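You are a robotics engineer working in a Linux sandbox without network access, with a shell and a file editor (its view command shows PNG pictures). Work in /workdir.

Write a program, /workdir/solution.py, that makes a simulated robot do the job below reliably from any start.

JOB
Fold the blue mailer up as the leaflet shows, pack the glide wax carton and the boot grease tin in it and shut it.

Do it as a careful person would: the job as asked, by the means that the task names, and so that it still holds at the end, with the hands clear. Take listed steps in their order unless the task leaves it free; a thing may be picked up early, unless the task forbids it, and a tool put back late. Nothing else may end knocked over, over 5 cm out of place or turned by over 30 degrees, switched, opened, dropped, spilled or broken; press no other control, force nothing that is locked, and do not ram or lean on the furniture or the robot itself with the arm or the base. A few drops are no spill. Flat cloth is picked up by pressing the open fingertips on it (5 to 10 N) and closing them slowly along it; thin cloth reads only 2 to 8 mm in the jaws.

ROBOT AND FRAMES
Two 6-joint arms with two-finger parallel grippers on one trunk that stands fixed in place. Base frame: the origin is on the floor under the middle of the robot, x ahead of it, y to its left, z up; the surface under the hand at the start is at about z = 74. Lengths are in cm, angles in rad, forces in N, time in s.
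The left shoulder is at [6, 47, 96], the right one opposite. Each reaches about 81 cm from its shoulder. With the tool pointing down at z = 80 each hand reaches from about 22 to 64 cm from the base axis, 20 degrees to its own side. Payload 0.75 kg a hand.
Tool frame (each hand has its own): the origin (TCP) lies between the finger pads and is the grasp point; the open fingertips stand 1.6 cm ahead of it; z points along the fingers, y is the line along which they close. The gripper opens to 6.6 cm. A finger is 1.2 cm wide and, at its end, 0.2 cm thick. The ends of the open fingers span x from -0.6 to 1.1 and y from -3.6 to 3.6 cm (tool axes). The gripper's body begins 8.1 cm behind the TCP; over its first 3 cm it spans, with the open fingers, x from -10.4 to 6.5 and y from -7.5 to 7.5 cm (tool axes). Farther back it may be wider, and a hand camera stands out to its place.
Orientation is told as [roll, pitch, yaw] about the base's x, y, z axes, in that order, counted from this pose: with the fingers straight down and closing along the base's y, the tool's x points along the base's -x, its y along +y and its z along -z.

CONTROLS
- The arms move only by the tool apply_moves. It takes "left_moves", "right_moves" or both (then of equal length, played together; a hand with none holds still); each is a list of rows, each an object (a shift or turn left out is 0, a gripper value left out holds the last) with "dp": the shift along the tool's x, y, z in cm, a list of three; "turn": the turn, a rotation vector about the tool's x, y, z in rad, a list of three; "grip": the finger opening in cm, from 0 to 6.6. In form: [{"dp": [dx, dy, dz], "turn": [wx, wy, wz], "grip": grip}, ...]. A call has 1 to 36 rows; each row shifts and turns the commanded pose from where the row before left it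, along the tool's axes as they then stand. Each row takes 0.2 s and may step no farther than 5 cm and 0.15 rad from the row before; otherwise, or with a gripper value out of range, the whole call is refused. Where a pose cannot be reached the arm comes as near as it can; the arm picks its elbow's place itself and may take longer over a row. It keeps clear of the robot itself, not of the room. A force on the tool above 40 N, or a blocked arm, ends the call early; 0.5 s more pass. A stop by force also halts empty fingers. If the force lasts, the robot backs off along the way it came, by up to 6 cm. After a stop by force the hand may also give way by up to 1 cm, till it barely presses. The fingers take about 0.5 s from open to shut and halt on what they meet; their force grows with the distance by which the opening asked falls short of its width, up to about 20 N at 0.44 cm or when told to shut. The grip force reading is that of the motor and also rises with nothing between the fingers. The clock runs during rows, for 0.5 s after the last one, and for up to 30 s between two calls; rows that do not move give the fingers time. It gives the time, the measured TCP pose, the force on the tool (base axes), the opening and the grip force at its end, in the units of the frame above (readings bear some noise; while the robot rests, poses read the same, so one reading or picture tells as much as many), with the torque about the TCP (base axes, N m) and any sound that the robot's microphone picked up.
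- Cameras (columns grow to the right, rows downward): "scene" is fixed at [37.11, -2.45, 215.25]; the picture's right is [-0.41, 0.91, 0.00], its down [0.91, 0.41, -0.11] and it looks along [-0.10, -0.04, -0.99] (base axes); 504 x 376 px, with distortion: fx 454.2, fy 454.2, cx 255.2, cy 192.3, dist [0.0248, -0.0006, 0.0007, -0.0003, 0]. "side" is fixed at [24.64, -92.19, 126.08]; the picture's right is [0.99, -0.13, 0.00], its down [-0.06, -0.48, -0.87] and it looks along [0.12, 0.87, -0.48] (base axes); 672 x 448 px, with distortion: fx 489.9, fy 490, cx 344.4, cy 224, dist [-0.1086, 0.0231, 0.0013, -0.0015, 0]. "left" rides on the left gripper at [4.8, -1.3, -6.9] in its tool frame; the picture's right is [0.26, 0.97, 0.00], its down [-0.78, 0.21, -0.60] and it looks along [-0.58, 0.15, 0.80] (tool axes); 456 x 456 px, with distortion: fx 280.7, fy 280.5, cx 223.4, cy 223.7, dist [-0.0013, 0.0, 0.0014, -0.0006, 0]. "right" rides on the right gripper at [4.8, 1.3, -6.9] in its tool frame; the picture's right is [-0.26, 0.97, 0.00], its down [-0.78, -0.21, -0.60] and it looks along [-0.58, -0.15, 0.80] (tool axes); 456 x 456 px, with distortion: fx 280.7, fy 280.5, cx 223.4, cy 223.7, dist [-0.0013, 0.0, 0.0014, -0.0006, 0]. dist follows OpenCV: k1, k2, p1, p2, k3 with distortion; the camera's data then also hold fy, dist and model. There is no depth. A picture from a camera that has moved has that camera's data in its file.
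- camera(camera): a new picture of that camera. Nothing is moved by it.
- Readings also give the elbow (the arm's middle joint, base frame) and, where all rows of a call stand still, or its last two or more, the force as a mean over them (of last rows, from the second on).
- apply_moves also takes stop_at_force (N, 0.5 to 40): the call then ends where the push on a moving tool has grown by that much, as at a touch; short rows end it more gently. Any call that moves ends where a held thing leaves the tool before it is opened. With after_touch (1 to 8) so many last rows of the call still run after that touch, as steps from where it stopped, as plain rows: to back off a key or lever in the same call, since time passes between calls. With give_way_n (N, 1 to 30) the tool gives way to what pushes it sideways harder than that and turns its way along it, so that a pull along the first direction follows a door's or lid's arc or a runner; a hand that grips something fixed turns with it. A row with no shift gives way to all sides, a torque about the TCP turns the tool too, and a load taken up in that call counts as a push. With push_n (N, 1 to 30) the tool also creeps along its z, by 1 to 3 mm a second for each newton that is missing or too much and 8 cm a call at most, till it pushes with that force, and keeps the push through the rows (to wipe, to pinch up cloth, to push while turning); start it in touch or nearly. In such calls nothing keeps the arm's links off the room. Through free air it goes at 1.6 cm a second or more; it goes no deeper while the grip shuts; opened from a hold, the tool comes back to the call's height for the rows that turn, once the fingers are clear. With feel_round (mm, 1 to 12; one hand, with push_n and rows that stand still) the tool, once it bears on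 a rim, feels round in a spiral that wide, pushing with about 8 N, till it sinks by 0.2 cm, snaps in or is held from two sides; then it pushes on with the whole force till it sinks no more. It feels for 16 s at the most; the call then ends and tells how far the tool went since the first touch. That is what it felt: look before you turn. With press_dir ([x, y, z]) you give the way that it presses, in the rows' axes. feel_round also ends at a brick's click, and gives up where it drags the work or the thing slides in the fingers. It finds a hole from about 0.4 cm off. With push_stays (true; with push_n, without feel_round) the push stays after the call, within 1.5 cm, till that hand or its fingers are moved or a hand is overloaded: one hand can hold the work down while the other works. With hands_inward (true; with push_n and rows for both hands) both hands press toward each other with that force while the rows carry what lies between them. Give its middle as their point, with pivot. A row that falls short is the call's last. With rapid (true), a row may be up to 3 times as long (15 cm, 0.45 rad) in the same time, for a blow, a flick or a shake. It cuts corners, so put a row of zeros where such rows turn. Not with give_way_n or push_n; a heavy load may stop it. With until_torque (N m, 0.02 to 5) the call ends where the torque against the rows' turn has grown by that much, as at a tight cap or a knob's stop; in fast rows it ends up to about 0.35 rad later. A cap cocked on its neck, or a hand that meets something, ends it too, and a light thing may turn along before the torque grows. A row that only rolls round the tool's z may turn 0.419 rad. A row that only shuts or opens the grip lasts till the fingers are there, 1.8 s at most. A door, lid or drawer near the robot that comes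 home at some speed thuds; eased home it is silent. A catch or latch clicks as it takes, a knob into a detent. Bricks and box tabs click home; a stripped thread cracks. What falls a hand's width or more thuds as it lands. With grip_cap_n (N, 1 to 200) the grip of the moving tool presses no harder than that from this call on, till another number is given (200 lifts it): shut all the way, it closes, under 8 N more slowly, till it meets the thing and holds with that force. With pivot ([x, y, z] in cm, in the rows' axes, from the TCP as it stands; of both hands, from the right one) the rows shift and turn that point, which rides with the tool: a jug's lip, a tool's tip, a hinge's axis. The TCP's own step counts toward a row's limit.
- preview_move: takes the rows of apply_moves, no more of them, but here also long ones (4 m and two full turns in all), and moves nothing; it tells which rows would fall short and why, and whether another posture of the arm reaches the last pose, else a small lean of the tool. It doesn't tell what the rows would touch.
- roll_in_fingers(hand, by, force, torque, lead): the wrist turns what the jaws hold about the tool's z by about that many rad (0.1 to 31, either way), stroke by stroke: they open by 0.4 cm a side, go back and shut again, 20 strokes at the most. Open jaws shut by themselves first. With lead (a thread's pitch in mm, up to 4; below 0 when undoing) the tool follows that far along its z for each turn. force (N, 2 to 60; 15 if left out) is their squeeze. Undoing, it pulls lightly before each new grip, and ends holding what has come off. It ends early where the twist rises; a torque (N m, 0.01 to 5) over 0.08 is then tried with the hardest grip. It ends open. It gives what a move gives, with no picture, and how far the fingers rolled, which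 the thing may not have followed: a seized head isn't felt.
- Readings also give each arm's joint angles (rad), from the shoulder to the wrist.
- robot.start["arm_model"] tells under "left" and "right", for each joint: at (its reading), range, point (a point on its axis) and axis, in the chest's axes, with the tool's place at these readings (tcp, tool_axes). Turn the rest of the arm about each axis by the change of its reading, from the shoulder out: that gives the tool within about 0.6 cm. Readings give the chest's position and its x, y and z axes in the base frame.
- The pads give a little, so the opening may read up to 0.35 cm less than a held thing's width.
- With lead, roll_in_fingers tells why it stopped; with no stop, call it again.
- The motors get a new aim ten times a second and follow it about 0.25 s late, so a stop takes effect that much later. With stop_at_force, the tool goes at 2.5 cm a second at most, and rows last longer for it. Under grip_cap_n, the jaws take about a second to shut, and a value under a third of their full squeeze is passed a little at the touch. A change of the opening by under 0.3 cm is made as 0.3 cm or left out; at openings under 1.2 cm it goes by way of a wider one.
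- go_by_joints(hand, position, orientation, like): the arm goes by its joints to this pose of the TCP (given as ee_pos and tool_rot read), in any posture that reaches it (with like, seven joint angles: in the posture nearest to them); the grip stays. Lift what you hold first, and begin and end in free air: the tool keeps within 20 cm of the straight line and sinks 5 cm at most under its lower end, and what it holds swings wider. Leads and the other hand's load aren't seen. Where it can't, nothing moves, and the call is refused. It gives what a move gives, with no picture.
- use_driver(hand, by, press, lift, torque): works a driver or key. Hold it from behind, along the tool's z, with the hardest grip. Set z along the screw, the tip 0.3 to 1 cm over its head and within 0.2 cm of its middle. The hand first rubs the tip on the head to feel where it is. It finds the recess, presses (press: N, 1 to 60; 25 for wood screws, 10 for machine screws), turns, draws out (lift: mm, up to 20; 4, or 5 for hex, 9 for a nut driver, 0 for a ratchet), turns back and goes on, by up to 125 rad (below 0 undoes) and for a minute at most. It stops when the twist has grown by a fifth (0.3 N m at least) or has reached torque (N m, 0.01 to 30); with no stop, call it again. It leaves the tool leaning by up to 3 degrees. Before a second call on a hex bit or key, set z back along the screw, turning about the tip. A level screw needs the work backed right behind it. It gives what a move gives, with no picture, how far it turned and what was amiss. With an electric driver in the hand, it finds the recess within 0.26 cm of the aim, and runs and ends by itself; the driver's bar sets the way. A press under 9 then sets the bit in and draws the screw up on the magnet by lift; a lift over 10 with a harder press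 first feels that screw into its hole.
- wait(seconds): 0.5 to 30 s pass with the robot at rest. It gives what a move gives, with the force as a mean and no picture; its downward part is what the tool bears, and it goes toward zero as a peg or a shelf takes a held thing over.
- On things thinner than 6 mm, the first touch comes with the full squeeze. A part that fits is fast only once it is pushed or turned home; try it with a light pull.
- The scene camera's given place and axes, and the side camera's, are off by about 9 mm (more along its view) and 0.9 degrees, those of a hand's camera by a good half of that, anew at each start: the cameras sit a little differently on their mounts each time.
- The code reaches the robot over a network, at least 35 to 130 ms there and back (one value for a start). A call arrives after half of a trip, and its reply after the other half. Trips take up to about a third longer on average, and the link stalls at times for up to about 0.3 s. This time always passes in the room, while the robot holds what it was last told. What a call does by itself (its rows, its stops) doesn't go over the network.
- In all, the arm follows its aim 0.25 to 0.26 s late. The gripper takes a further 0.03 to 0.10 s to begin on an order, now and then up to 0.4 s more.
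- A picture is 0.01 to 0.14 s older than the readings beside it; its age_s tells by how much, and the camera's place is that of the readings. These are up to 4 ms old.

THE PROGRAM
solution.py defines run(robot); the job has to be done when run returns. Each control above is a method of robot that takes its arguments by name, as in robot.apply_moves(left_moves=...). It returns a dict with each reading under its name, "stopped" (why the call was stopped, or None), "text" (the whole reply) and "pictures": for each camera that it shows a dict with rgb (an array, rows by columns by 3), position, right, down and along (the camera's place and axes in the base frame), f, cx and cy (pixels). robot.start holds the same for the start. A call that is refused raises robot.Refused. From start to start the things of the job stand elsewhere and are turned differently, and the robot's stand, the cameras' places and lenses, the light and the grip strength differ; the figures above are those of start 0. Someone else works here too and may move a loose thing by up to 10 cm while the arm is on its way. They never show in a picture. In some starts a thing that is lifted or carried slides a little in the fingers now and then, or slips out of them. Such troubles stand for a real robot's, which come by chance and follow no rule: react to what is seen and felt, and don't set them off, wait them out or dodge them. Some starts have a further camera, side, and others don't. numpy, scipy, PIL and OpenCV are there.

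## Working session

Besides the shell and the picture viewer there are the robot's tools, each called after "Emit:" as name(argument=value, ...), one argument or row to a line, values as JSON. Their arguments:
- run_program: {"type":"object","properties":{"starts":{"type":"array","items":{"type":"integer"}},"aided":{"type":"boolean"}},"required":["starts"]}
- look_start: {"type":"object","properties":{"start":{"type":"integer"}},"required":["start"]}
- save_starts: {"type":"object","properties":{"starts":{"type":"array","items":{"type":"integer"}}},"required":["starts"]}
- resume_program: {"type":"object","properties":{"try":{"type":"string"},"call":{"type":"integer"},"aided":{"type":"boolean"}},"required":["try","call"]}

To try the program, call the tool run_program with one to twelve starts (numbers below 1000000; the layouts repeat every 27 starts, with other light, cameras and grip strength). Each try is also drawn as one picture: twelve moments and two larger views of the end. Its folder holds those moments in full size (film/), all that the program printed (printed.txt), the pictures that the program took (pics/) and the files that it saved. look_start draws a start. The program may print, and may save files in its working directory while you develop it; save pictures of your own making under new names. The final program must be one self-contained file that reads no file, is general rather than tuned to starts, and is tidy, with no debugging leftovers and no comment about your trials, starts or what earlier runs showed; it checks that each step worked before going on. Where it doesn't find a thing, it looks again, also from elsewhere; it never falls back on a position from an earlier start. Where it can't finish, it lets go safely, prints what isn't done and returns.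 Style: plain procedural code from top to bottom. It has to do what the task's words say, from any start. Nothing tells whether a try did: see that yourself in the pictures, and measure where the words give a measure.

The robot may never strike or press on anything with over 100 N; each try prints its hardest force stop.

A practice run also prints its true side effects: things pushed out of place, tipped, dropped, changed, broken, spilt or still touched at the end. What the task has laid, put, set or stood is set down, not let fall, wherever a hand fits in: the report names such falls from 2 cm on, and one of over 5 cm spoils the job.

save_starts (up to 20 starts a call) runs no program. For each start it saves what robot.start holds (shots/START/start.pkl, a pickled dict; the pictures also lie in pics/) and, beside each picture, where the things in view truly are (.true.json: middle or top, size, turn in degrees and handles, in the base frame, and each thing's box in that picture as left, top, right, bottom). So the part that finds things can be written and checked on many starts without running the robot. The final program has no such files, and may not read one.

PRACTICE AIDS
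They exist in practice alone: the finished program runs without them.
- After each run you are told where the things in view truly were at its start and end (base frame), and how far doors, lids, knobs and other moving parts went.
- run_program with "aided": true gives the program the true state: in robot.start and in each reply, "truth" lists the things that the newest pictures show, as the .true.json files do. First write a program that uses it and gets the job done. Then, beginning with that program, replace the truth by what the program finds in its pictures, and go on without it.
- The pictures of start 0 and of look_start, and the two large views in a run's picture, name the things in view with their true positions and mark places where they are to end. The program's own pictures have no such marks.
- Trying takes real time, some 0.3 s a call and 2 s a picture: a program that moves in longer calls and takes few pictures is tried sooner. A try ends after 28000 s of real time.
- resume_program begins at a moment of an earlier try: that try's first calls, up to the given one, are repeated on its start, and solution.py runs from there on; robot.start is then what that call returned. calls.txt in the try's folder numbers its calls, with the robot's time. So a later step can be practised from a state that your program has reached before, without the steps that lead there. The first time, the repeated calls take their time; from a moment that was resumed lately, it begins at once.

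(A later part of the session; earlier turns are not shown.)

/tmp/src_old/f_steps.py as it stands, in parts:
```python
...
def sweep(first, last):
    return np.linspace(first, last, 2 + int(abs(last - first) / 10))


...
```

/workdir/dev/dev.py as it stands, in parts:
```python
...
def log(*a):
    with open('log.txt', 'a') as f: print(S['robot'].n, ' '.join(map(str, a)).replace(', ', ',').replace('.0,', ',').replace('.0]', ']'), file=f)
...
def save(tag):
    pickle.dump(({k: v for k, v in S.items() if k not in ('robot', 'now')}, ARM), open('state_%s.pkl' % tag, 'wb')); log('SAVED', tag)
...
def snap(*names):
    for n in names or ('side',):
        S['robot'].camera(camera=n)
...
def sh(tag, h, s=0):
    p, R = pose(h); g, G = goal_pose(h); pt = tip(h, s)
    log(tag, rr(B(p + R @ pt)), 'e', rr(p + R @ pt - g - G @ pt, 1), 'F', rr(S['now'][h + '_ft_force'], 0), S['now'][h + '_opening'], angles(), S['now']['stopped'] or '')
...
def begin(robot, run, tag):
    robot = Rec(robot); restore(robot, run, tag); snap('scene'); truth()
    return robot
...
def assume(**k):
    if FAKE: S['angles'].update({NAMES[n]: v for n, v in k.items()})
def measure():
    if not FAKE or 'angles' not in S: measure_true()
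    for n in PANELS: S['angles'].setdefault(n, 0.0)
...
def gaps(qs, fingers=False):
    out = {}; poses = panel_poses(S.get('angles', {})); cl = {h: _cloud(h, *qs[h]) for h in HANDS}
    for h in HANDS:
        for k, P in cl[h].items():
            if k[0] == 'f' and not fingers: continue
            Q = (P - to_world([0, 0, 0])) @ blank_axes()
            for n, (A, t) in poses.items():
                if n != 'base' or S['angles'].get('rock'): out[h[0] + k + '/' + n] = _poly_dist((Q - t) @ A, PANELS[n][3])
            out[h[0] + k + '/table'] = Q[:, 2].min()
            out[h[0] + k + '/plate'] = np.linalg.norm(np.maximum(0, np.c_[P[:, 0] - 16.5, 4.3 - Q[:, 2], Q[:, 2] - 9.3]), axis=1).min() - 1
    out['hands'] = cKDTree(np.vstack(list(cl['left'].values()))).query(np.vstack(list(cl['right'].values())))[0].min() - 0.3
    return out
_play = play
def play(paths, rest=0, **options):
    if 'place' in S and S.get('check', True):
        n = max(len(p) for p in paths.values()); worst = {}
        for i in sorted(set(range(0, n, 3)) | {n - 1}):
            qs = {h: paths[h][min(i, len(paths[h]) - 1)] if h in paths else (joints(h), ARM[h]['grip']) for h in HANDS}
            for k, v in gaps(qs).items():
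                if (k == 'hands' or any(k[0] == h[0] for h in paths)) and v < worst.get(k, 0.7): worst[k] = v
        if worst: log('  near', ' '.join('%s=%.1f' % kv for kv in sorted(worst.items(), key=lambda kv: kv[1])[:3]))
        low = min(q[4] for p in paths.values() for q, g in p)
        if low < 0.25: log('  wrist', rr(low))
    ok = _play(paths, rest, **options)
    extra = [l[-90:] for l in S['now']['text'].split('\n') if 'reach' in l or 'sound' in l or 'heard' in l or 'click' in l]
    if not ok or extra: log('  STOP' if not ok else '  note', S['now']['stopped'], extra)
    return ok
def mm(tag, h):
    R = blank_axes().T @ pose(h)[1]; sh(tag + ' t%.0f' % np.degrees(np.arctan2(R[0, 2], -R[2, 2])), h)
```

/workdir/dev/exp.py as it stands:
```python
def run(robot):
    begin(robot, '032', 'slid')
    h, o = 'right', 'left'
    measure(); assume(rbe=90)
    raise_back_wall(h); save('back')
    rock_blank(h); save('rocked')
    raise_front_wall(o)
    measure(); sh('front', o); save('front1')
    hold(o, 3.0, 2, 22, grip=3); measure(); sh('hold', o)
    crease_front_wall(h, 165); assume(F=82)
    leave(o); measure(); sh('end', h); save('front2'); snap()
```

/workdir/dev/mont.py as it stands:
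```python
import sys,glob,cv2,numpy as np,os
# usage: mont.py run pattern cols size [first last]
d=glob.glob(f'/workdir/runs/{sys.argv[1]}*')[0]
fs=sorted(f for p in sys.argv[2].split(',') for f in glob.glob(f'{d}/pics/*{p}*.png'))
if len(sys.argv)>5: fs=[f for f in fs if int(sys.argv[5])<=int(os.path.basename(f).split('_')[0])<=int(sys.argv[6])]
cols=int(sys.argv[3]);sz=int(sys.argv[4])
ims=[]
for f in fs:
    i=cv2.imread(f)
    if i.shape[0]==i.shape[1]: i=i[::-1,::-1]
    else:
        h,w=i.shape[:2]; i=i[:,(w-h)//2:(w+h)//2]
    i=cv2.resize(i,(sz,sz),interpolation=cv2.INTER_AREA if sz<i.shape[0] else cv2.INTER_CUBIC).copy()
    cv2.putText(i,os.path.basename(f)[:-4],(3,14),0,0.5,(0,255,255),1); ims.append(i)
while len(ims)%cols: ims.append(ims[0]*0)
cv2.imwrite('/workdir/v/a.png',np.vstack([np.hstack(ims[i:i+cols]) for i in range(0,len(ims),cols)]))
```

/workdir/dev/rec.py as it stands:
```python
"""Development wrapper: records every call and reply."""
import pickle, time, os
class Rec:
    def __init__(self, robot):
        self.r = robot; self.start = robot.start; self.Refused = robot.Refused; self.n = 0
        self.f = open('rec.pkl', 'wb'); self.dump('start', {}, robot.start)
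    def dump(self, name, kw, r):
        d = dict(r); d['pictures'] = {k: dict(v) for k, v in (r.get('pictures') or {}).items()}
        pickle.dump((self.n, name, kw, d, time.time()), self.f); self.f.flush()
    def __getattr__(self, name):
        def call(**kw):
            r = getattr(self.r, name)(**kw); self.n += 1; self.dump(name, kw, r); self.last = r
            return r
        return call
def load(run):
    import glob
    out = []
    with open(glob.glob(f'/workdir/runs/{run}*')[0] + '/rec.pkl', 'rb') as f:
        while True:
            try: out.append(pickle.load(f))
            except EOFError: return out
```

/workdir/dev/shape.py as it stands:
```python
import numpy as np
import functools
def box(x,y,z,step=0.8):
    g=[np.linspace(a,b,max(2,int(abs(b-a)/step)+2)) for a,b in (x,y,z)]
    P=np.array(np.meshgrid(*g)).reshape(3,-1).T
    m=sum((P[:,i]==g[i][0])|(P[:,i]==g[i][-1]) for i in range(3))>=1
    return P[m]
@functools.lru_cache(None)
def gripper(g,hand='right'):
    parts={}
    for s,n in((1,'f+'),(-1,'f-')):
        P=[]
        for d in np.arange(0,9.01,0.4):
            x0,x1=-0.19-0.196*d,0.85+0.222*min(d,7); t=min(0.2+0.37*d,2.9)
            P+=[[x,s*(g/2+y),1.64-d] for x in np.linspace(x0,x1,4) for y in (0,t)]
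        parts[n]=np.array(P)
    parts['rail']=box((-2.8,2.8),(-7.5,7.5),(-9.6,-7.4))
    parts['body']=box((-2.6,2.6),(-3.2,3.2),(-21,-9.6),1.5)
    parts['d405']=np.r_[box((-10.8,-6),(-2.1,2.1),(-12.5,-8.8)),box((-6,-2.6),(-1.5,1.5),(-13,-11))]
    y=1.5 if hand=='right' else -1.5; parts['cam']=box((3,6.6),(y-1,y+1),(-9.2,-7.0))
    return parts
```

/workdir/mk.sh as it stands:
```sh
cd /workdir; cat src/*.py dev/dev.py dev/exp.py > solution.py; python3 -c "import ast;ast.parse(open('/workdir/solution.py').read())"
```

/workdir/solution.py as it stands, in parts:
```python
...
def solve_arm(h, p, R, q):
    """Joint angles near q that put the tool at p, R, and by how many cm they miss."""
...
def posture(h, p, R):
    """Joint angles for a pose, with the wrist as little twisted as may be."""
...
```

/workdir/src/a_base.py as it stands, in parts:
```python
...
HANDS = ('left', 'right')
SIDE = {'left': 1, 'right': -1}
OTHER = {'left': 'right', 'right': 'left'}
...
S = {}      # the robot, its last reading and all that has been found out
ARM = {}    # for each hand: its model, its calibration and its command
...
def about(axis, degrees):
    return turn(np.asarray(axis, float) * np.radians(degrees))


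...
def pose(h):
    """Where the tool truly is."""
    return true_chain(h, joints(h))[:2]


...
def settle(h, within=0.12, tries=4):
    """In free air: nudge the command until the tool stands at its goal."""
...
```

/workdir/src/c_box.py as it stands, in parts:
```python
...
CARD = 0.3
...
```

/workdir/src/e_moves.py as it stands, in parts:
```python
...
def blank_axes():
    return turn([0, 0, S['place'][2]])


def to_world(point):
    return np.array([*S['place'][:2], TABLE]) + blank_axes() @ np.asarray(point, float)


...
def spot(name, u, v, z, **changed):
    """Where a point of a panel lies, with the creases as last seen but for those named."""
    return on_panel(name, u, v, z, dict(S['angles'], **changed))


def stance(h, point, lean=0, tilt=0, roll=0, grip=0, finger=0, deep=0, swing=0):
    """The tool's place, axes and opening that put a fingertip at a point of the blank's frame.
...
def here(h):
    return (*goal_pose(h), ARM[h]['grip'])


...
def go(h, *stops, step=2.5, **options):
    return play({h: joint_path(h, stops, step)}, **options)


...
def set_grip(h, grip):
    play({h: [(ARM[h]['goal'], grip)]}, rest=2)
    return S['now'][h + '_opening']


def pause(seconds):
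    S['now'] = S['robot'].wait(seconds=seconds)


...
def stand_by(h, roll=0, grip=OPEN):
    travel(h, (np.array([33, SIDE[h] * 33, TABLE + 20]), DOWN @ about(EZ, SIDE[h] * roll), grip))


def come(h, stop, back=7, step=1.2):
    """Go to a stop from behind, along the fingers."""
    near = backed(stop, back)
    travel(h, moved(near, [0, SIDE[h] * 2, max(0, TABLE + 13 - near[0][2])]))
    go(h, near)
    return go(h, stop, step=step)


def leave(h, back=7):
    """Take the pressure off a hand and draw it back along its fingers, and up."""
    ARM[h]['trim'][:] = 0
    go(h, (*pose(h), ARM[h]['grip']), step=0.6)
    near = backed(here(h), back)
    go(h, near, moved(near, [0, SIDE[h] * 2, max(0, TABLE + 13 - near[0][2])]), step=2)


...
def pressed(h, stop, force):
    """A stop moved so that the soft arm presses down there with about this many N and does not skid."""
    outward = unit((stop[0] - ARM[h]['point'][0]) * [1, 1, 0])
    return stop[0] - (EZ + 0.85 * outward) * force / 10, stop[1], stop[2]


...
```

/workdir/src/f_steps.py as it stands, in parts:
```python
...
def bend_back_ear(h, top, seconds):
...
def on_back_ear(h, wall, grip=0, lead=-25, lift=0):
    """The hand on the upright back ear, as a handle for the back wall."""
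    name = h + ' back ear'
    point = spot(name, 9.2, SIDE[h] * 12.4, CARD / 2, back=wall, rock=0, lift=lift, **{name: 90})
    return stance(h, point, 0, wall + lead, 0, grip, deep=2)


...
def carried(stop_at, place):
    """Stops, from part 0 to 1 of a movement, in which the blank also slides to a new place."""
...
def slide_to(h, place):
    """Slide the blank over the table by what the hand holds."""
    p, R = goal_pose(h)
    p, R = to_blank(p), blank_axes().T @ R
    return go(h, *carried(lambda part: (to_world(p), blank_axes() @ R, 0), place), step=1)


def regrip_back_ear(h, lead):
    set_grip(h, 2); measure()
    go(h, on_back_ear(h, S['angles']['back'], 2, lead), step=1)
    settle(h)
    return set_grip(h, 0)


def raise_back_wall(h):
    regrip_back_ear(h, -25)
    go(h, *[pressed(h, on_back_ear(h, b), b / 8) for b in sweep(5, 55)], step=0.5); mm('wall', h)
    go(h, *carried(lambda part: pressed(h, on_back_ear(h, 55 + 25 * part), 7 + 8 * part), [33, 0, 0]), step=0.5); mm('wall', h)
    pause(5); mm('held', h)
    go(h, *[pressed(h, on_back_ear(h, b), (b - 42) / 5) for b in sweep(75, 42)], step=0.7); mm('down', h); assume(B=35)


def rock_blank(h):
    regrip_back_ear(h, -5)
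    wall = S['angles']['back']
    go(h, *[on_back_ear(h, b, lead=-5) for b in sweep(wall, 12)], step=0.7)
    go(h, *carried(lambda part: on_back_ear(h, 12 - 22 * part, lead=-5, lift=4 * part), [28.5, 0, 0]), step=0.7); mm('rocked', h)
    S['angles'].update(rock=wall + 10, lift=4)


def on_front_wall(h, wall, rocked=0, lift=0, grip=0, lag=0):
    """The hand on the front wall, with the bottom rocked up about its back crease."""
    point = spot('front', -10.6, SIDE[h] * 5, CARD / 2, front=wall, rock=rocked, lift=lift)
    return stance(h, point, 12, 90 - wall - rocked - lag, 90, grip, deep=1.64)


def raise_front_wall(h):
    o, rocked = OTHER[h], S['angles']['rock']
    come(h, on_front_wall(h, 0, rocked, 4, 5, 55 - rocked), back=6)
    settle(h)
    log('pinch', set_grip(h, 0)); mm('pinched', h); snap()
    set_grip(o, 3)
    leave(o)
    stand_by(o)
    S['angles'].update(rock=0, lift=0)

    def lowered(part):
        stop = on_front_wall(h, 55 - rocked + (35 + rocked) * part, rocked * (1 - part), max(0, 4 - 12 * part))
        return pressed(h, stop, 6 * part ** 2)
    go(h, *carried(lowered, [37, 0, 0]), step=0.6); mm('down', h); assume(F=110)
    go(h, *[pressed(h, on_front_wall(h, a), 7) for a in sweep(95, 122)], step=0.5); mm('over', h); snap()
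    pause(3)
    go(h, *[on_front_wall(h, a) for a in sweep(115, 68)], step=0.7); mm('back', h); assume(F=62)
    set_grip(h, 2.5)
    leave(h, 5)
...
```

```bash
cd /workdir && cat runs/034*/log.txt; python3 dev/mont.py 034 side 2 448
```

```text
8 wall t30 [5.86,-9.29,3.35] e [0.3,0.2,0.7] F [3,2,6] 0.17 M[28.6,0.2],-3 B=53 rbe=88 
9 wall t56 [3.57,-9.39,2.23] e [-0.2,0.6,0.6] F [-3,-3,13] 0.2 M[28.5,0.1],0,t5 B=21 rbe=89 row=1 
10 held t56 [3.61,-9.36,2.22] e [-0.2,0.6,0.6] F [-1,-2,11] 0.17 M[28.5,0.1],0,t5 B=21 rbe=89 row=1 
11 down t17 [6.65,-8.83,3.15] e [0,0.2,-0] F [-6,-9,3] 0.17 M[32.3,0.6],0,t43 B=20 L=21 T=3 rbe=90 
11 SAVED back
21 rocked t-15 [9.38,-8.99,4.87] e [0.1,0,-0.1] F [-10,-9,2] 0.17 M[29.3,0.6],1,t30 B=19 L=6 T=1 rbe=84 
21 SAVED rocked
26 pinch 0.3
26 pinched t35 [-7.24,4.6,10.91] e [0.4,-0,0.2] F [-0,-8,-0] 0.3 M[29.2,0.6],1,t28 B=17 F=20 L=7 T=1? rbe=84 
32 down t0 [-6.35,3.7,4.37] e [-0.4,-1.4,1.5] F [-9,10,20] 0.2 M[36.5,0.5],1 B=18 F=90 L=4 T=1? lbe=1 lfe=-1 rbe=84 
33 over t-32 [-4.13,3.89,3.7] e [0.1,-1.2,1.4] F [-5,1,14] 0.2 M[36.5,0.7],0 B=18 F=122 L=4 T=1? lbe=1 lfe=-1 rbe=84 
36 back t22 [-7.15,4.02,4.04] e [-0.2,-0.6,0.8] F [2,-7,0] 0.17 M[37.2,0.8],1 B=18 F=68 L=4 T=1? lbe=1 lfe=-1 rbe=84 
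40 front [-6.86,6.21,11.42] e [-0,-0.2,-0] F [4,-10,-5] 2.48 M[35.3,1.4],0,t19 B=18 F=64 L=4? T=1? lbe=1 lfe=-1 rbe=84 
40 SAVED front1
47 hold [-0.32,1.67,0.82] e [0.8,-1.1,1.7] F [8,-9,12] 2.95 M[38.3,1.7],-11 B=18 F=64 L=4 T=1? lbe=1 lfe=-1 rbe=84 
51 front [-6.51,-4.04,5.17] e [-1.5,0.8,-0.1] F [-12,-9,6] 0.0 M[38.6,2.1],-9 B=18 F=86 L=4 T=1? lbe=1 lfe=-1 rbe=84 
51   near hands=-0.1
52 front [-4.61,-3.44,5.01] e [-1.9,1.5,0.8] F [-13,-10,11] 0.0 M[39.4,2.7],-1 B=18 F=94 L=4 T=1? lbe=1 lfe=-1 rbe=84 
52   near hands=0.4
53 front [-2.79,-2.5,4.23] e [-1.7,2.4,2.6] F [-17,-16,28] 0.0 M[40.1,3.5],8 B=18 F=102 L=4 T=1? lbe=1 lfe=-1 rbe=84 
58   near lrail/front=-0.9 lrail/left front ear=-0.2
61 end [-13.58,-6.21,11.33] e [-0.1,-0.1,-0.1] F [3,9,-4] 0.0 M[40.4,3.6],8,t16 B=18 F=69 L=4? T=1? lbe=1 lfe=-1 llw=1 rbe=84 
61 SAVED front2
```

View /workdir/v/a.png

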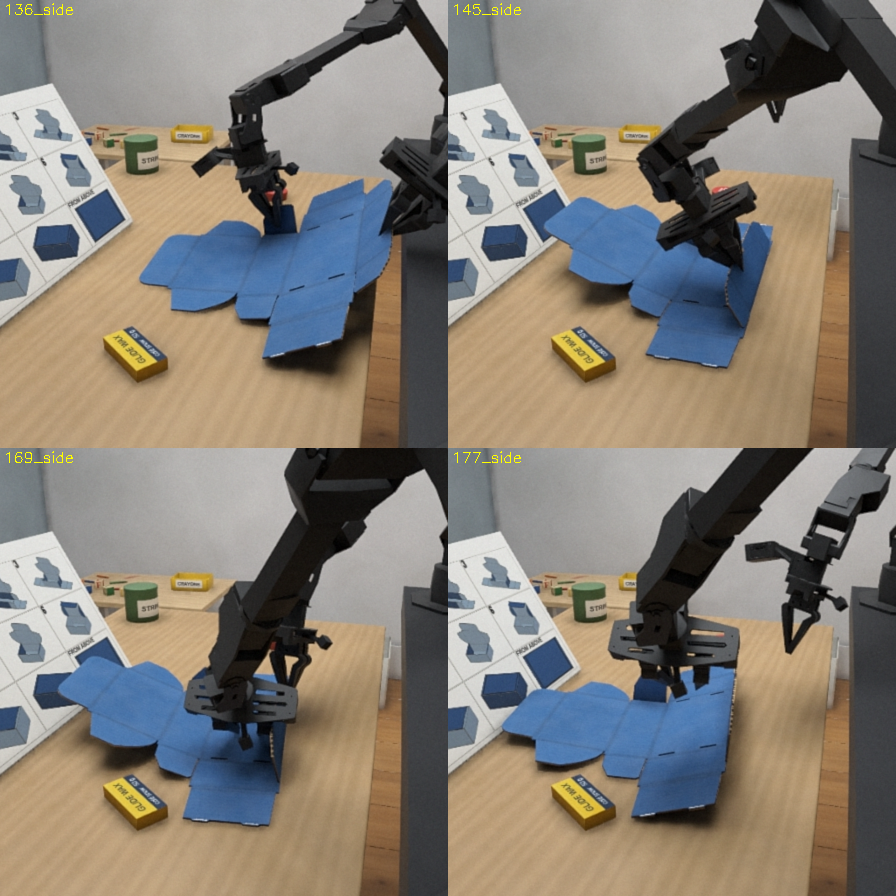

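```bash
cd /workdir && python3 - <<'E'
s=open('src/f_steps.py').read()
i=s.index("def raise_back_wall")
s=s[:i]+'''def raise_back_wall(h):
    regrip_back_ear(h, -25)
    go(h, *[pressed(h, on_back_ear(h, b), b / 10) for b in sweep(5, 66)], step=0.5); mm('wall', h)
    pause(3)
    go(h, *[pressed(h, on_back_ear(h, b), (b - 34) / 6) for b in sweep(60, 34)], step=0.7); mm('down', h); assume(B=28)
    slide_to(h, [32, 0, 0])


def rock_blank(h):
    regrip_back_ear(h, -5)
    wall = S['angles']['back']
    go(h, *[on_back_ear(h, b, lead=-5) for b in sweep(wall, 12)], step=0.7)
    go(h, *carried(lambda part: on_back_ear(h, 12 - 22 * part, lead=-5, lift=4 * part), [28.5, 0, 0]), step=0.7); mm('rocked', h)
    S['angles'].update(rock=wall + 10, lift=4)


def on_front_wall(h, wall, grip=0, lag=0, **changed):
    """The hand on the front wall, its fingers square to it but for a lag."""
    point = spot('front', -11.2, SIDE[h] * 4.5, CARD / 2, front=wall, **changed)
    return stance(h, point, 15, 90 - wall - dict(S['angles'], **changed).get('rock', 0) - lag, 90, grip, deep=1.64)


def raise_front_wall(h):
    o, rocked = OTHER[h], S['angles']['rock']
    come(h, on_front_wall(h, 0, 5, 55 - rocked), back=6)
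    settle(h)
    log('pinch', set_grip(h, 0)); mm('pinched', h)
    set_grip(o, 3)
    leave(o)
    stand_by(o)
    S['angles'].update(rock=0, lift=0)

    def lowered(part):
        stop = on_front_wall(h, 55 - rocked + (35 + rocked) * part, rock=rocked * (1 - part), lift=max(0, 4 - 12 * part))
        return pressed(h, stop, 5 * part ** 2)
    go(h, *carried(lowered, [29, 0, 0]), step=0.6); mm('down', h); assume(F=110, B=5)
    go(h, *[pressed(h, on_front_wall(h, a), 6) for a in sweep(95, 135)], step=0.5); mm('over', h)
    go(h, pressed(h, on_front_wall(h, 146), 6), step=0.5); mm('over', h); snap()
    pause(5)
    go(h, *[pressed(h, on_front_wall(h, a), (a - 80) / 11) for a in sweep(140, 80)], step=0.7); mm('back', h); assume(F=80, B=20)
    slide_to(h, [34, 0, 0]); mm('slid', h)
    go(h, pressed(h, on_front_wall(h, 92), 7), step=0.5); assume(F=90)


def fix_front_wall(h):
    come(h, on_front_wall(h, S['angles']['front'], 3), back=5)
    settle(h)
    log('pinch', set_grip(h, 0))
    go(h, pressed(h, on_front_wall(h, 92), 7), step=0.5)


def let_go(h, grip=2.5, back=6):
    go(h, (*pose(h), 0), step=0.5)
    set_grip(h, grip)
    leave(h, back)


def fold_front_ear(h):
    name = h + ' front ear'

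    def at(a, off=1.3):
        return stance(h, spot(name, -8.8, SIDE[h] * 12.5, CARD / 2 - off, **{name: a}), 10, 0, 90)
    first = S['angles'][name]
    come(h, at(first, 2.6), back=5)
    go(h, *[at(a) for a in sweep(first, 145)], step=0.7); sh('ear', h)
    pause(2)
    go(h, *[at(a) for a in sweep(140, 75)], step=1)
    leave(h, 5)


def on_ear_end(h, wall, lead, grip=0, roll=0):
    """The hand on the far end of the folded back ear, with the mailer rolled toward the hand."""
    name = h + ' back ear'
    point = spot(name, 6.7, SIDE[h] * 12.9, CARD / 2, back=wall, **{name: 90})
    return stance(h, point, roll, wall + lead, 180, grip)


def stand_back_wall(h):
    for _ in range(3):
        wall = S['angles']['back']
        lead, top = -22 - wall, min(88, wall + 50)
        if ARM[h]['grip'] == 2:
            go(h, on_ear_end(h, wall, lead, 2), step=1)
        else:
            come(h, on_ear_end(h, wall, lead, 4))
        settle(h)
        log('pinch', set_grip(h, 0))
        go(h, *[pressed(h, on_ear_end(h, b, lead), 2 + b / 20) for b in sweep(wall, top)], step=0.5); mm('wall', h)
        if top == 88:
            return lead
        pause(2)
        go(h, *[on_ear_end(h, b, lead) for b in sweep(top, 0.6 * top - 5)], step=0.7)
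        set_grip(h, 2); assume(B=0.6 * (top - 13)); measure()
'''
open('src/f_steps.py','w').write(s)
open('dev/exp.py','w').write('''def run(robot):
    begin(robot, '032', 'slid')
    h, o = 'right', 'left'
    measure(); assume(rbe=90)
    raise_back_wall(h); save('back')
    rock_blank(h); save('rocked')
    raise_front_wall(o)
    measure(); sh('front', o); save('front')
    fold_front_ear(h); assume(rfe=80); measure(); save('fe')
    fix_front_wall(h); let_go(o); measure(); sh('fixed', h); save('fixed')
    bend_back_ear(o, 150, 2); assume(lbe=85); measure(); sh('lbe', o); save('lbe'); snap()
    S['lead'] = stand_back_wall(o); assume(B=88); snap()
    let_go(h); stand_by(h, 180); measure(); sh('end', o); save('stood'); snap()
''')
E
./mk.sh && python3 dev/fake.py 032 48
```

```text
8 SAVED back
13 SAVED rocked
23   near lrail/left back ear=-0.5 lrail/back=-0.4 lrail/table=0.1
26   near lrail/left back ear=0.3 lrail/back=0.4 lrail/plate=0.4
27   near lrail/plate=0.4
29 SAVED front
31   near hands=-0.1
32   near hands=-0.2
34   near hands=-0.2
35   near hands=-0.2
36   near hands=-0.2
37 SAVED fe
38   near hands=0.6
39   near hands=-0.1
40   near hands=-0.1
41   near hands=-0.2
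42   near hands=-0.2
43   near hands=-0.2
44   near hands=-0.2
45   near hands=-0.3
46 SAVED fixed
55 SAVED lbe
79 SAVED stood

dry run ok
```

```bash
cd /workdir && python3 - <<'E'
s=open('src/f_steps.py').read()
s=s.replace("def on_front_wall(h, wall, grip=0, lag=0, **changed):","def on_front_wall(h, wall, grip=0, lag=0, lean=12, **changed):")
s=s.replace("SIDE[h] * 4.5, CARD / 2, front=wall","SIDE[h] * (7 - lean / 15), CARD / 2, front=wall").replace("stance(h, point, 15, 90 - wall","stance(h, point, lean, 90 - wall")
s=s.replace("""    come(h, on_front_wall(h, S['angles']['front'], 3), back=5)
    settle(h)
    log('pinch', set_grip(h, 0))
    go(h, pressed(h, on_front_wall(h, 92), 7), step=0.5)""","""    come(h, on_front_wall(h, S['angles']['front'], 3, lean=25), back=5)
    settle(h)
    log('pinch', set_grip(h, 0))
    go(h, pressed(h, on_front_wall(h, 92, lean=25), 7), step=0.5)""")
s=s.replace("**{name: a}), 10, 0, 90)","**{name: a}), 18, 0, 90)").replace("on_front_wall(h, 146)","on_front_wall(h, 145)")
open('src/f_steps.py','w').write(s)
E
./mk.sh && python3 dev/fake.py 032 48
```

```text
8 SAVED back
13 SAVED rocked
23   near lrail/left back ear=-0.1 lrail/back=0.1 lrail/table=0.4
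26   near lrail/left back ear=0.6 lrail/plate=0.6
27   near lrail/plate=0.6
29 SAVED front
32   near hands=-0.3
34   near hands=-0.2
37 SAVED fe
39   near hands=-0.0
40   near hands=0.0
41   near hands=-0.3
42   near hands=-0.3
43   near hands=-0.3
44   near hands=-0.3
45   near hands=-0.2
46 SAVED fixed
55 SAVED lbe
79 SAVED stood

dry run ok
```

```bash
cd /workdir && python3 - <<'E'
s=open('src/f_steps.py').read()
s=s.replace("def on_front_wall(h, wall, grip=0, lag=0, lean=12, **changed):","def on_front_wall(h, wall, grip=0, lag=0, roll=90, **changed):")
s=s.replace("SIDE[h] * (7 - lean / 15), CARD / 2, front=wall","SIDE[h] * 6, CARD / 2, front=wall").replace("stance(h, point, lean, 90 - wall","stance(h, point, 12, 90 - wall").replace("- lag, 90, grip, deep=1.64)","- lag, roll, grip, deep=1.64 if roll > 0 else 3)")
s=s.replace("lean=25","roll=-90")
s=s.replace("**{name: a}), 18, 0, 90)","**{name: a}), 22, 0, 180)")
open('src/f_steps.py','w').write(s)
s=open('dev/dev.py').read()
s=s.replace("""    out['hands'] = cKDTree(np.vstack(list(cl['left'].values()))).query(np.vstack(list(cl['right'].values())))[0].min() - 0.3
""","""    lab = {h: [k for k, P in cl[h].items() for _ in P] for h in HANDS}
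    d, j = cKDTree(np.vstack(list(cl['left'].values()))).query(np.vstack(list(cl['right'].values()))); i = d.argmin()
    out['h:' + lab['left'][j[i]] + '/' + lab['right'][i]] = d[i] - 0.3
""").replace("k == 'hands'","k[0] == 'h'")
open('dev/dev.py','w').write(s)
E
./mk.sh && python3 dev/fake.py 032 48
```

```text
8 SAVED back
13 SAVED rocked
23   near lrail/left back ear=-0.1 lrail/back=0.1 lrail/table=0.4
26   near lrail/left back ear=0.6 lrail/plate=0.6
27   near lrail/plate=0.6
29 SAVED front
37 SAVED fe
39   near h:d405/cam=-0.1
40   near h:d405/cam=-0.1
41   near h:d405/cam=0.6
47 SAVED fixed
56 SAVED lbe
81 SAVED stood

dry run ok
```

```bash
cd /workdir && sed -i 's/stance(h, point, 12, 90 - wall/stance(h, point, 12 if roll > 0 else 20, 90 - wall/' src/f_steps.py && ./mk.sh && python3 dev/fake.py 032 48
```

```text
8 SAVED back
13 SAVED rocked
23   near lrail/left back ear=-0.1 lrail/back=0.1 lrail/table=0.4
26   near lrail/left back ear=0.6 lrail/plate=0.6
27   near lrail/plate=0.6
29 SAVED front
37 SAVED fe
40   near h:d405/cam=0.2
41   near h:d405/cam=0.4
47 SAVED fixed
56 SAVED lbe
81 SAVED stood

dry run ok
```

Emit:
resume_program(
  try="032_start13",
  call=82,
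  aided=true,
)

```text
start 13: the program ran to its end; ended at 350 s after 106 calls; force stops 0; side effects: coach mailer left back ear is still touched; picture: runs/035_start13/film.png
truly, at the start (base frame, cm): blue mailer middle [36.8, 0.3, 74.1], turned -91.0 degrees; glide wax carton middle [48.6, 25.7, 74.9], turned -35.0 degrees; blue mailer inside top [37.2, 0.2, 74.3], turned -91.0 degrees; boot grease tin middle [44.0, -35.3, 74.9], turned -97.0 degrees; blue mailer right wall top middle [36.5, -15.7, 74.1], turned to 0.0 degrees (shut 90.0, open 0.0); blue mailer right outer wall middle [36.6, -12.2, 74.1], turned to -0.0 degrees (shut 90.0, open 0.0); blue mailer right inner wall middle [36.5, -19.2, 74.1], turned to 0.0 degrees (shut 90.0, open 0.0); blue mailer right back ear middle [45.3, -11.4, 74.1], turned to 0.0 degrees (shut 90.0, open 0.0); blue mailer right front ear middle [27.9, -11.1, 74.1], turned to -0.0 degrees (shut 90.0, open 0.0); blue mailer left outer wall middle [37.0, 12.7, 74.1], turned to -0.0 degrees (shut 90.0, open 0.0); blue mailer left front ear middle [28.3, 11.9, 74.1], turned to -0.0 degrees (shut 90.0, open 0.0); blue mailer right lid wing middle [54.1, -10.6, 74.1], turned to 0.0 degrees (shut 90.0, open 0.0); blue mailer left wall top middle [37.1, 16.2, 74.1], turned to 0.0 degrees (shut 90.0, open 0.0); blue mailer back wall middle [45.6, 0.1, 74.1], turned to -0.0 degrees (shut 90.0, open 0.0); blue mailer left inner wall middle [37.2, 19.7, 74.1], turned to 0.0 degrees (shut 90.0, open 0.0); blue mailer front wall middle [28.0, 0.4, 74.1], turned to 0.0 degrees (shut 90.0, open 0.0)
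truly, at the end (base frame, cm): blue mailer middle [34.7, 0.9, 74.2], turned -86.0 degrees; glide wax carton middle [48.6, 25.7, 74.9], turned -35.0 degrees; blue mailer inside top [35.1, 0.9, 74.3], turned -86.0 degrees; boot grease tin middle [44.0, -35.3, 74.9], turned -97.0 degrees; blue mailer left back ear middle [37.2, 10.2, 77.2], turned to 89.0 degrees (shut 90.0, open 0.0); blue mailer left outer wall middle [33.8, 13.4, 74.2], turned to 0.3 degrees (shut 90.0, open 0.0); blue mailer left wall top middle [33.5, 16.9, 74.2], turned to 0.6 degrees (shut 90.0, open 0.0); blue mailer left front ear middle [27.8, 11.9, 77.1], turned to -1.2 degrees (shut 90.0, open 0.0); blue mailer back wall middle [40.3, 1.3, 77.3], turned to 89.4 degrees (shut 90.0, open 0.0); blue mailer left inner wall middle [33.2, 20.3, 74.3], turned to 0.4 degrees (shut 90.0, open 0.0); blue mailer left lid wing middle [39.7, 11.8, 86.0], turned to 1.3 degrees (shut 90.0, open 0.0); blue mailer front wall middle [28.7, 0.5, 77.3], turned to 84.1 degrees (shut 90.0, open 0.0); blue mailer lid middle [40.5, 1.3, 85.9], turned to -0.6 degrees (shut 90.0, open 0.0); blue mailer right back ear middle [38.5, -8.1, 77.2], turned to 84.4 degrees (shut 90.0, open 0.0); blue mailer right front ear middle [31.3, -10.1, 77.3], turned to 46.8 degrees (shut 90.0, open 0.0); blue mailer tuck flap middle [40.7, 1.4, 94.2], turned to 0.5 degrees (shut 90.0, open 0.0)
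truly, parts that move: blue mailer right wall top turns from 90 (shut) to 0 (open) degrees: 0 at the start, 0 to 0.1 on the way, 0.1 at the end; blue mailer right outer wall turns from 90 (shut) to 0 (open) degrees: -0 at the start, -0 to 0.2 on the way, 0.2 at the end; blue mailer right inner wall turns from 90 (shut) to 0 (open) degrees: 0 at the start, 0 to 0 on the way, -0 at the end; blue mailer right back ear turns from 90 (shut) to 0 (open) degrees: 0 at the start, 0 to 90.4 on the way, 84.4 at the end; blue mailer right front ear turns from 90 (shut) to 0 (open) degrees: -0 at the start, -14.6 to 84.9 on the way, 46.8 at the end; blue mailer left outer wall turns from 90 (shut) to 0 (open) degrees: -0 at the start, -0 to 0.8 on the way, 0.3 at the end; blue mailer left front ear turns from 90 (shut) to 0 (open) degrees: -0 at the start, -14.6 to 0.1 on the way, -1.2 at the end; blue mailer right lid wing turns from 90 (shut) to 0 (open) degrees: 0 at the start, 0 to 0 on the way, 0 at the end
```

```bash
cd /workdir && cat runs/035*/log.txt; python3 dev/mont.py 035 side 2 448
```

```text
8 wall t42 [5.37,-9.23,3.42] e [0.4,0.2,0.8] F [0,-1,14] 0.17 M[28.5,0.2],-2 B=65 rbe=90 
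10 down t9 [7.24,-8.9,3.04] e [0.2,0.1,0.1] F [-6,-8,1] 0.17 M[28.4,0.4],-1 B=31 rbe=90 
11 SAVED back
21 rocked t-15 [9.51,-8.94,4.94] e [0.3,0.1,-0] F [-9,-8,2] 0.17 M[30.5,0.6],0,t40 B=30 L=2 rbe=87 
21 SAVED rocked
25 pinch 0.28
25 pinched t35 [-6.03,5.42,13.94] e [0.3,-0.2,0.2] F [-1,10,2] 0.28 M[30.3,0.5],1,t38 B=28 F=10 L=4 rbe=86 
30 down t1 [-5.51,5.02,5.08] e [0.3,-1,1.5] F [-5,12,21] 0.25 M[29.5,0.5],-1 B=29 F=87 lbe=1 rbe=85 
31 over t-44 [-2.12,5.3,3.67] e [1,-0.8,1.3] F [-1,2,14] 0.25 M[29.2,0.9],0 B=29 F=136 lbe=1 llw=1 rbe=85 
31   near lrail/left back ear=-1.3 lrail/back=-1.3 lrail/lid=0.3
32 over t-55 [-1.89,5.32,3.3] e [0.8,-0.8,1.5] F [-4,3,17] 0.25 M[29.2,0.9],0 B=25 F=141 lbe=1 lfe=-7 llw=1 rbe=85 rfe=-7 
34   near lrail/left back ear=-0.7 lrail/back=-0.7 lrail/lid=0.1
35 back t10 [-6.23,5.12,4.96] e [0.1,-0.5,0.9] F [1,-3,7] 0.25 M[29.3,0.7],1 B=23 F=80 lbe=1 lfe=-1 llw=1? rbe=85 rfe=-1 
35   near lrail/plate=0.6
36 slid t10 [-7.2,4.22,4.96] e [-0.9,-1.4,0.9] F [-7,7,11] 0.25 M[33.2,-0.3],-1 B=24 F=81 lbe=1 lfe=-1 llw=1? rbe=84 rfe=-1 
38 front [-5.39,4.87,4.96] e [-0.5,-1.9,1.6] F [-5,0,14] 0.25 M[33.2,-0.3],-1 B=24 F=92 lbe=1 lfe=-1 llw=1? rbe=84 rfe=-1 
38 SAVED front
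42 ear [-0.87,-8.51,3.12] e [1.6,-1.7,-0.1] F [-8,-23,11] 0.0 M[34.6,1],5 B=24 F=92 lbe=1 lfe=-1 llw=1? rbe=84 rfe=85 
47 SAVED fe
49   near h:d405/cam=0.0
50   near h:d405/cam=0.0
53 pinch 0.17
59 fixed [-5.6,-5.01,2.8] e [0.3,0.6,0.6] F [2,4,9] 0.17 M[34.7,1],4 B=24 F=91 lbe=1 lfe=-1 llw=1? rbe=84 rfe=47 
59 SAVED fixed
63 under [8.9,12.72,0.42] e [0.2,0.1,-0] F [-7,5,5] 3.05 M[34.6,1],4 B=25 F=91 lbe=4 lfe=-1 llw=1 rbe=84 rfe=47 
64 top [7.8,5.83,3.22] e [0.4,0.1,0.1] F [-8,8,4] 3.05 M[34.7,0.9],3 B=26 F=91 lbe=155 lfe=-1 llw=1 rbe=84 rfe=47 
69 lbe [6.37,13.89,11.72] e [-0.2,-0.1,-0.1] F [7,-5,-7] 3.02 M[34.7,0.9],3 B=25 F=91 lbe=85 lfe=-1? llw=1 rbe=84 rfe=47 
69 SAVED lbe
77 pinch 0.17
78 wall t28 [1.95,9.26,2.04] e [0.1,-0.1,0.5] F [0,-1,6] 0.17 M[34.6,1],4 B=75 F=91 lbe=90 lfe=-1 llw=1 rbe=84 rfe=47 
88 pinch 0.17
89 wall t28 [1.73,9.3,1.14] e [0.2,-0.1,0.2] F [1,-2,8] 0.17 M[34.6,0.9],4 B=85 F=91 lbe=89 lfe=-1 llw=1 rbe=84 rfe=47 
96 pinch 0.17
97 wall t25 [1.75,9.3,1.06] e [0.3,-0.1,0.4] F [1,-2,7] 0.17 M[34.6,0.9],4 B=89 F=91 lbe=89 lfe=-1 llw=1 rbe=84 rfe=47 
105 end [1.82,9.22,1.01] e [0.2,-0.1,0.3] F [1,-0,9] 0.17 M[34.7,0.9],4 B=89 F=84 lbe=89 lfe=-1 llw=1 rbe=84 rfe=47 
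105 SAVED stood
```

View /workdir/v/a.png

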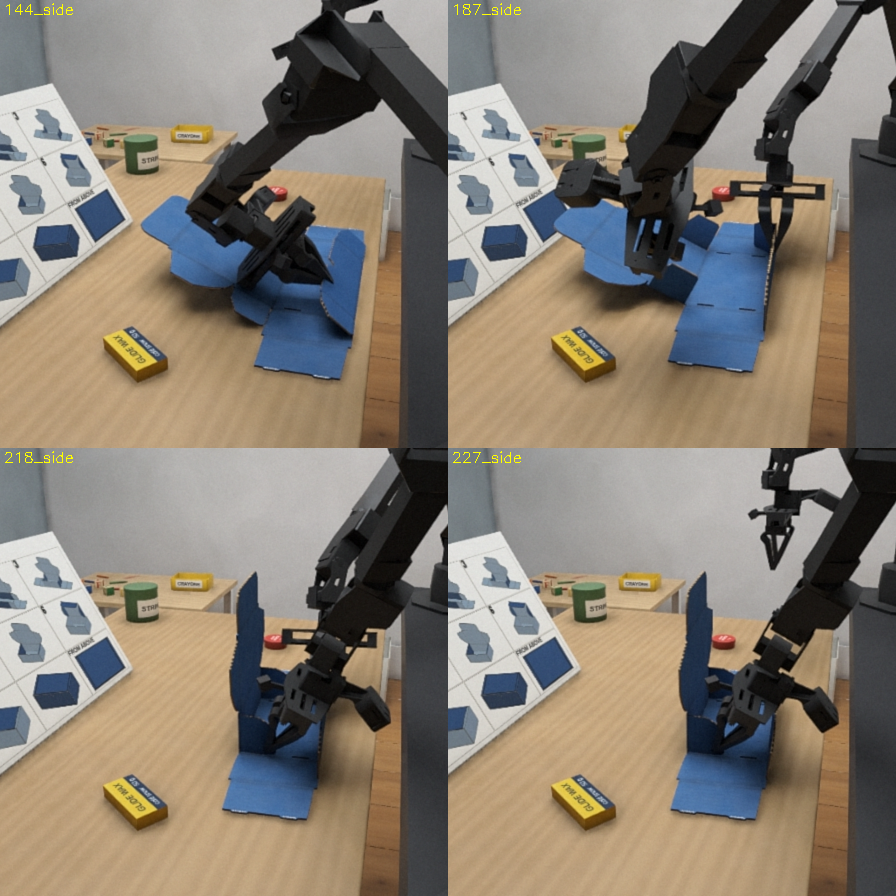

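```bash
cd /workdir && python3 - <<'E'
s=open('src/f_steps.py').read()
s=s.replace("go(h, pressed(h, on_front_wall(h, 92), 7), step=0.5); assume(F=90)","go(h, pressed(h, on_front_wall(h, 82), 5), step=0.5); assume(F=82)")
s=s.replace("""def on_ear_end(h, wall, lead, grip=0, roll=0):
    \"\"\"The hand on the far end of the folded back ear, with the mailer rolled toward the hand.\"\"\"""","""def on_ear_end(h, wall, lead, grip=0):
    \"\"\"The hand on the far end of the folded back ear.\"\"\"""").replace("stance(h, point, roll, wall + lead, 180, grip)","stance(h, point, 0, wall + lead, 180, grip)")
s=s.replace("min(88, wall + 50)","min(88, wall + 52)")
s+='''

def rolled(h, stop, angle):
    """A stop of the holding hand, with the mailer rolled up about the bottom's edge on that hand's side."""
    A, edge = about(blank_axes()[:, 0], -SIDE[h] * angle), to_world([0, SIDE[h] * 9.4, 0])
    return edge + A @ (stop[0] - edge), A @ stop[1], stop[2]


def start_side(h):
    s, o, name = SIDE[h], OTHER[h], h + ' outer'

    def at(a, grip=0, curl=0):
        point = spot(h + ' inner', -1, s * 19.7, 0 if grip else CARD / 2, **{name: a, h + ' top': curl, h + ' inner': curl})
        return stance(h, point + [0, 0, 0.8 * (a < 1)], min(55, 90 - a - 2 * curl), 8, 180, grip, -1)
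    level = here(o)
    go(o, rolled(o, level, 7), step=0.3); sh('rolled', o); snap()
    come(h, at(0, 5.5), back=6); sh('under', h, -s)
    go(o, level, step=0.3)
    go(h, *[at(a, 5.5) for a in sweep(5, 30)], step=0.7)
    go(h, *[at(33, grip) for grip in (4.5, 3.5, 2.5, 1.5, 0)], step=0.5)
    log('pinch', set_grip(h, 0)); sh('pinched', h)
    go(h, *[at(a, 0, (a - 35) / 5) for a in sweep(40, 91)], step=0.6); sh('up', h); snap()
    pause(3)
    go(h, *[at(a, 0, (a - 50) / 4) for a in sweep(85, 50)], step=0.8); assume(**{h[0] + 'ow': 46})
    let_go(h, 2.5, 5)


def roll_side(h):
    s, name = SIDE[h], h + ' outer'

    def at(a, lean=55, grip=0, w=4.5):
        return stance(h, spot(name, -1, s * (9.33 + w), -0.1, **{name: a}), lean, 8, 180, grip, -1)
    first = S['angles'][name] - 8
    come(h, at(first), back=8)
    go(h, *[at(a) for a in sweep(first, 90)], step=0.5); sh('upright', h, -s); assume(**{h[0] + 'ow': 90})
    go(h, *[at(90, 55, grip) for grip in np.arange(1.2, 6.3, 0.5)], step=0.5); sh('opened', h, -s); snap()
    for leans in ((50, 35), (30, 20), (15, 0)):
        go(h, *[at(90, lean, np.interp(lean, [0, 20, 55], [4.6, 5.1, 6.2])) for lean in sweep(*leans, 5)], step=0.5); sh('lean', h, -s)
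    snap()
    go(h, *[at(90, 0, grip, w) for grip, w in ((4.2, 4), (3.8, 3.4), (3.3, 2.8), (2.8, 2.4))], step=0.3); sh('in', h, -s)
    go(h, *[at(90, 0, grip, w) for grip, w in ((2.3, 2), (1.8, 1.6), (1.4, 1.3), (1, 1.2))], step=0.3); sh('in', h, -s)
    set_grip(h, 0); sh('squeezed', h, -s); log(S['now']['text'].split('chest axes')[1][40:]); snap()
'''
open('src/f_steps.py','w').write(s)
open('dev/exp.py','w').write('''def run(robot):
    begin(robot, '035', 'front')
    h, o = 'right', 'left'
    measure()
    go(o, (*pose(o), 0), step=0.5); go(o, pressed(o, on_front_wall(o, 82), 5), step=0.5); assume(F=82); measure(); sh('front', o)
    fold_front_ear(h); assume(rfe=80); measure(); sh('fe', h); save('fe')
    fix_front_wall(h); let_go(o); measure(); save('fixed')
    bend_back_ear(o, 150, 2); assume(lbe=85); measure(); save('lbe')
    S['lead'] = stand_back_wall(o); assume(B=88)
    let_go(h); stand_by(h, 180); assume(F=84); measure(); sh('end', o); save('stood')
    start_side(h); measure(); sh('side', h); save('side')
    roll_side(h); save('rolled')
    set_grip(h, 3); measure(); sh('open', h); snap()
''')
E
./mk.sh && python3 dev/fake.py 035 38; sed -n 118,121p runs/035*/calls.txt
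```

```text
11 SAVED fe
14   near h:d405/cam=0.2
15   near h:d405/cam=0.6
21 SAVED fixed
30 SAVED lbe
40   near ld405/plate=0.6
47 SAVED stood
47   near ld405/plate=0.6
53   near ld405/plate=0.6

118 205.1 s apply_moves
119 206.6 s apply_moves
120 207.6 s wait
121 214.3 s apply_movesTraceback (most recent call last):
  File "/workdir/dev/fake.py", line 35, in <module>
    try: G['run'](Fake(r))
         ~~~~~~~~^^^^^^^^^
  File "/workdir/solution.py", line 935, in run
    start_side(h); measure(); sh('side', h); save('side')
    ~~~~~~~~~~^^^
  File "/workdir/solution.py", line 780, in start_side
    go(h, *[at(a, 0, (a - 35) / 5) for a in sweep(40, 91)], step=0.6); sh('up', h); snap()
    ~~^^^^^^^^^^^^^^^^^^^^^^^^^^^^^^^^^^^^^^^^^^^^^^^^^^^^^^^^^^^^^^^
  File "/workdir/solution.py", line 491, in go
    return play({h: joint_path(h, stops, step)}, **options)
                    ~~~~~~~~~~^^^^^^^^^^^^^^^^
  File "/workdir/solution.py", line 148, in joint_path
    raise Trouble('the %s hand cannot reach %s' % (h, np.round(p1, 1)) + str(np.round(q, 2)))
Trouble: the right hand cannot reach [ 31.3 -15.8  84.6][0.74 0.2  2.22 0.81 0.36 2.99]
```

```bash
cd /workdir && cat > dev/env.py <<'E'
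import sys, os, pickle, numpy as np
sys.path.insert(0, '/workdir/dev')
exec(compile(open('/workdir/solution.py').read(), '/workdir/solution.py', 'exec'), globals())
def state(run, tag):
    import glob
    s, a = pickle.load(open(glob.glob('/workdir/runs/%s*' % run)[0] + '/state_%s.pkl' % tag, 'rb')); S.update(s); ARM.update(a)
np.set_printoptions(precision=2, suppress=True, linewidth=150)
E
python3 - <<'E'
exec(open('/workdir/dev/env.py').read())
state('035','stood'); print(ARM['right']['range'].T)
h='right'
for place in ([34,0,0],[38,0,0],[34,5,0]):
  S['place']=np.array(place,float)
  for tilt,roll in ((20,0),(0,180),(8,180)):
    q=None; out=[]
    for lean in range(0,60,5):
        p,R,g=stance(h,[-1.7,-9.6,4.5],lean,tilt,roll,5,1 if roll==0 else -1)
        if q is None: q=posture(h,p,R)
        q,m=solve_arm(h,p,R,q); out.append(np.r_[q[3:],m])
    print(place,tilt,roll,' | '.join('%.1f %.2f %.1f%s'%(a,b,c,'!' if m>.3 else '') for a,b,c,m in out[::2]+out[-1:]))
E
```

```text
[[-3.05 -1.82  0.03 -3.05 -1.83 -3.05]
 [ 3.05  1.22  3.11  3.05  2.2   3.05]]
[34, 0, 0] 20 0 -0.4 0.76 1.5 | -0.4 0.51 1.4 | -0.3 0.25 1.4 | 1.3 0.04 -0.3 | 2.4 0.28 -1.5 | 2.5 0.56 -1.6 | 2.4 0.69 -1.6
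[34, 0, 0] 0 180 0.1 0.97 -2.1 | 0.2 0.76 -2.3 | 0.5 0.58 -2.5 | 0.9 0.47 -3.0 | 1.4 0.48 -3.0! | 1.8 0.62 -3.0! | 1.9 0.72 -3.0!
[34, 0, 0] 8 180 -0.1 0.86 -2.0 | 0.0 0.63 -2.1 | 0.3 0.42 -2.4 | 0.9 0.29 -3.0! | 1.7 0.36 -3.0! | 2.1 0.56 -3.0! | 2.1 0.68 -3.0!
[38, 0, 0] 20 0 -0.3 0.78 1.4 | -0.3 0.53 1.3 | -0.1 0.28 1.1 | 1.0 0.11 -0.1 | 2.1 0.29 -1.3 | 2.3 0.54 -1.5 | 2.3 0.67 -1.5
[38, 0, 0] 0 180 0.1 1.03 -2.2 | 0.2 0.83 -2.3 | 0.5 0.65 -2.6 | 0.8 0.54 -3.0 | 1.3 0.54 -3.0! | 1.7 0.65 -3.0! | 1.8 0.74 -3.0!
[38, 0, 0] 8 180 -0.1 0.91 -2.0 | 0.1 0.68 -2.2 | 0.3 0.49 -2.5 | 0.9 0.36 -3.0! | 1.5 0.41 -3.0! | 1.9 0.58 -3.0! | 2.0 0.69 -3.0!
[34, 5, 0] 20 0 -0.3 0.88 1.4 | -0.3 0.62 1.4 | -0.3 0.35 1.4 | 0.1 0.09 1.0 | 2.4 0.19 -1.4 | 2.5 0.46 -1.6 | 2.5 0.60 -1.6
[34, 5, 0] 0 180 0.1 1.09 -2.1 | 0.2 0.86 -2.2 | 0.4 0.65 -2.4 | 0.8 0.49 -2.8 | 1.3 0.45 -3.0! | 1.8 0.55 -3.0! | 2.0 0.64 -3.0!
[34, 5, 0] 8 180 -0.1 0.98 -1.9 | 0.0 0.74 -2.0 | 0.2 0.50 -2.2 | 0.7 0.32 -2.7 | 1.5 0.31 -3.0! | 2.1 0.48 -3.0! | 2.2 0.60 -3.0!
```

```bash
cd /workdir && python3 - <<'E'
exec(open('/workdir/dev/env.py').read())
state('035','stood')
h='right'
for place in ([35,0,0],[38,0,0],[38,-6,0],[38,0,12],[38,-4,12],[38,0,20],[36,-4,20],[41,-4,0]):
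    S['place']=np.array([place[0],place[1],np.radians(place[2])],float)
    q=None; out=[]
    for lean in range(0,60,5):
        p,R,g=stance(h,[-1.7,-9.6,4.5],lean,np.interp(lean,[25,50],[19,4]),0,np.interp(lean, [0, 20, 55], [4.6, 5.1, 6.2]),1)
        if q is None: q=posture(h,p,R)
        q,m=solve_arm(h,p,R,q); out.append(np.r_[q[3:],m])
    out=np.array(out)
    p,R,g=on_ear_end('left',46,-68); ql=posture('left',p,R); p,R,g=on_ear_end('left',90,-65); qm=posture('left',p,R)
    print(place,'min q5',out[:,1].min().round(2),'q4',out[[0,-1],0],'miss',out[:,3].max().round(2),ql,qm)
E
```

```text
[35, 0, 0] min q5 0.15 q4 [-0.34  1.96] miss 0.0 [ 0.77  0.94  1.03  0.2   1.47 -2.45] [ 1.07  0.65  1.73 -0.73  0.65 -1.56]
[38, 0, 0] min q5 0.19 q4 [-0.32  1.85] miss 0.0 [ 0.73  1.04  0.82  0.19  1.58 -2.46] [ 1.02  0.69  1.65 -0.69  0.66 -1.66]Traceback (most recent call last):
  File "<stdin>", line 12, in <module>
  File "/workdir/solution.py", line 530, in posture
    raise Trouble('the %s hand cannot reach %s' % (h, np.round(p, 1)))
Trouble: the left hand cannot reach [41.9  3.  79.3]
```

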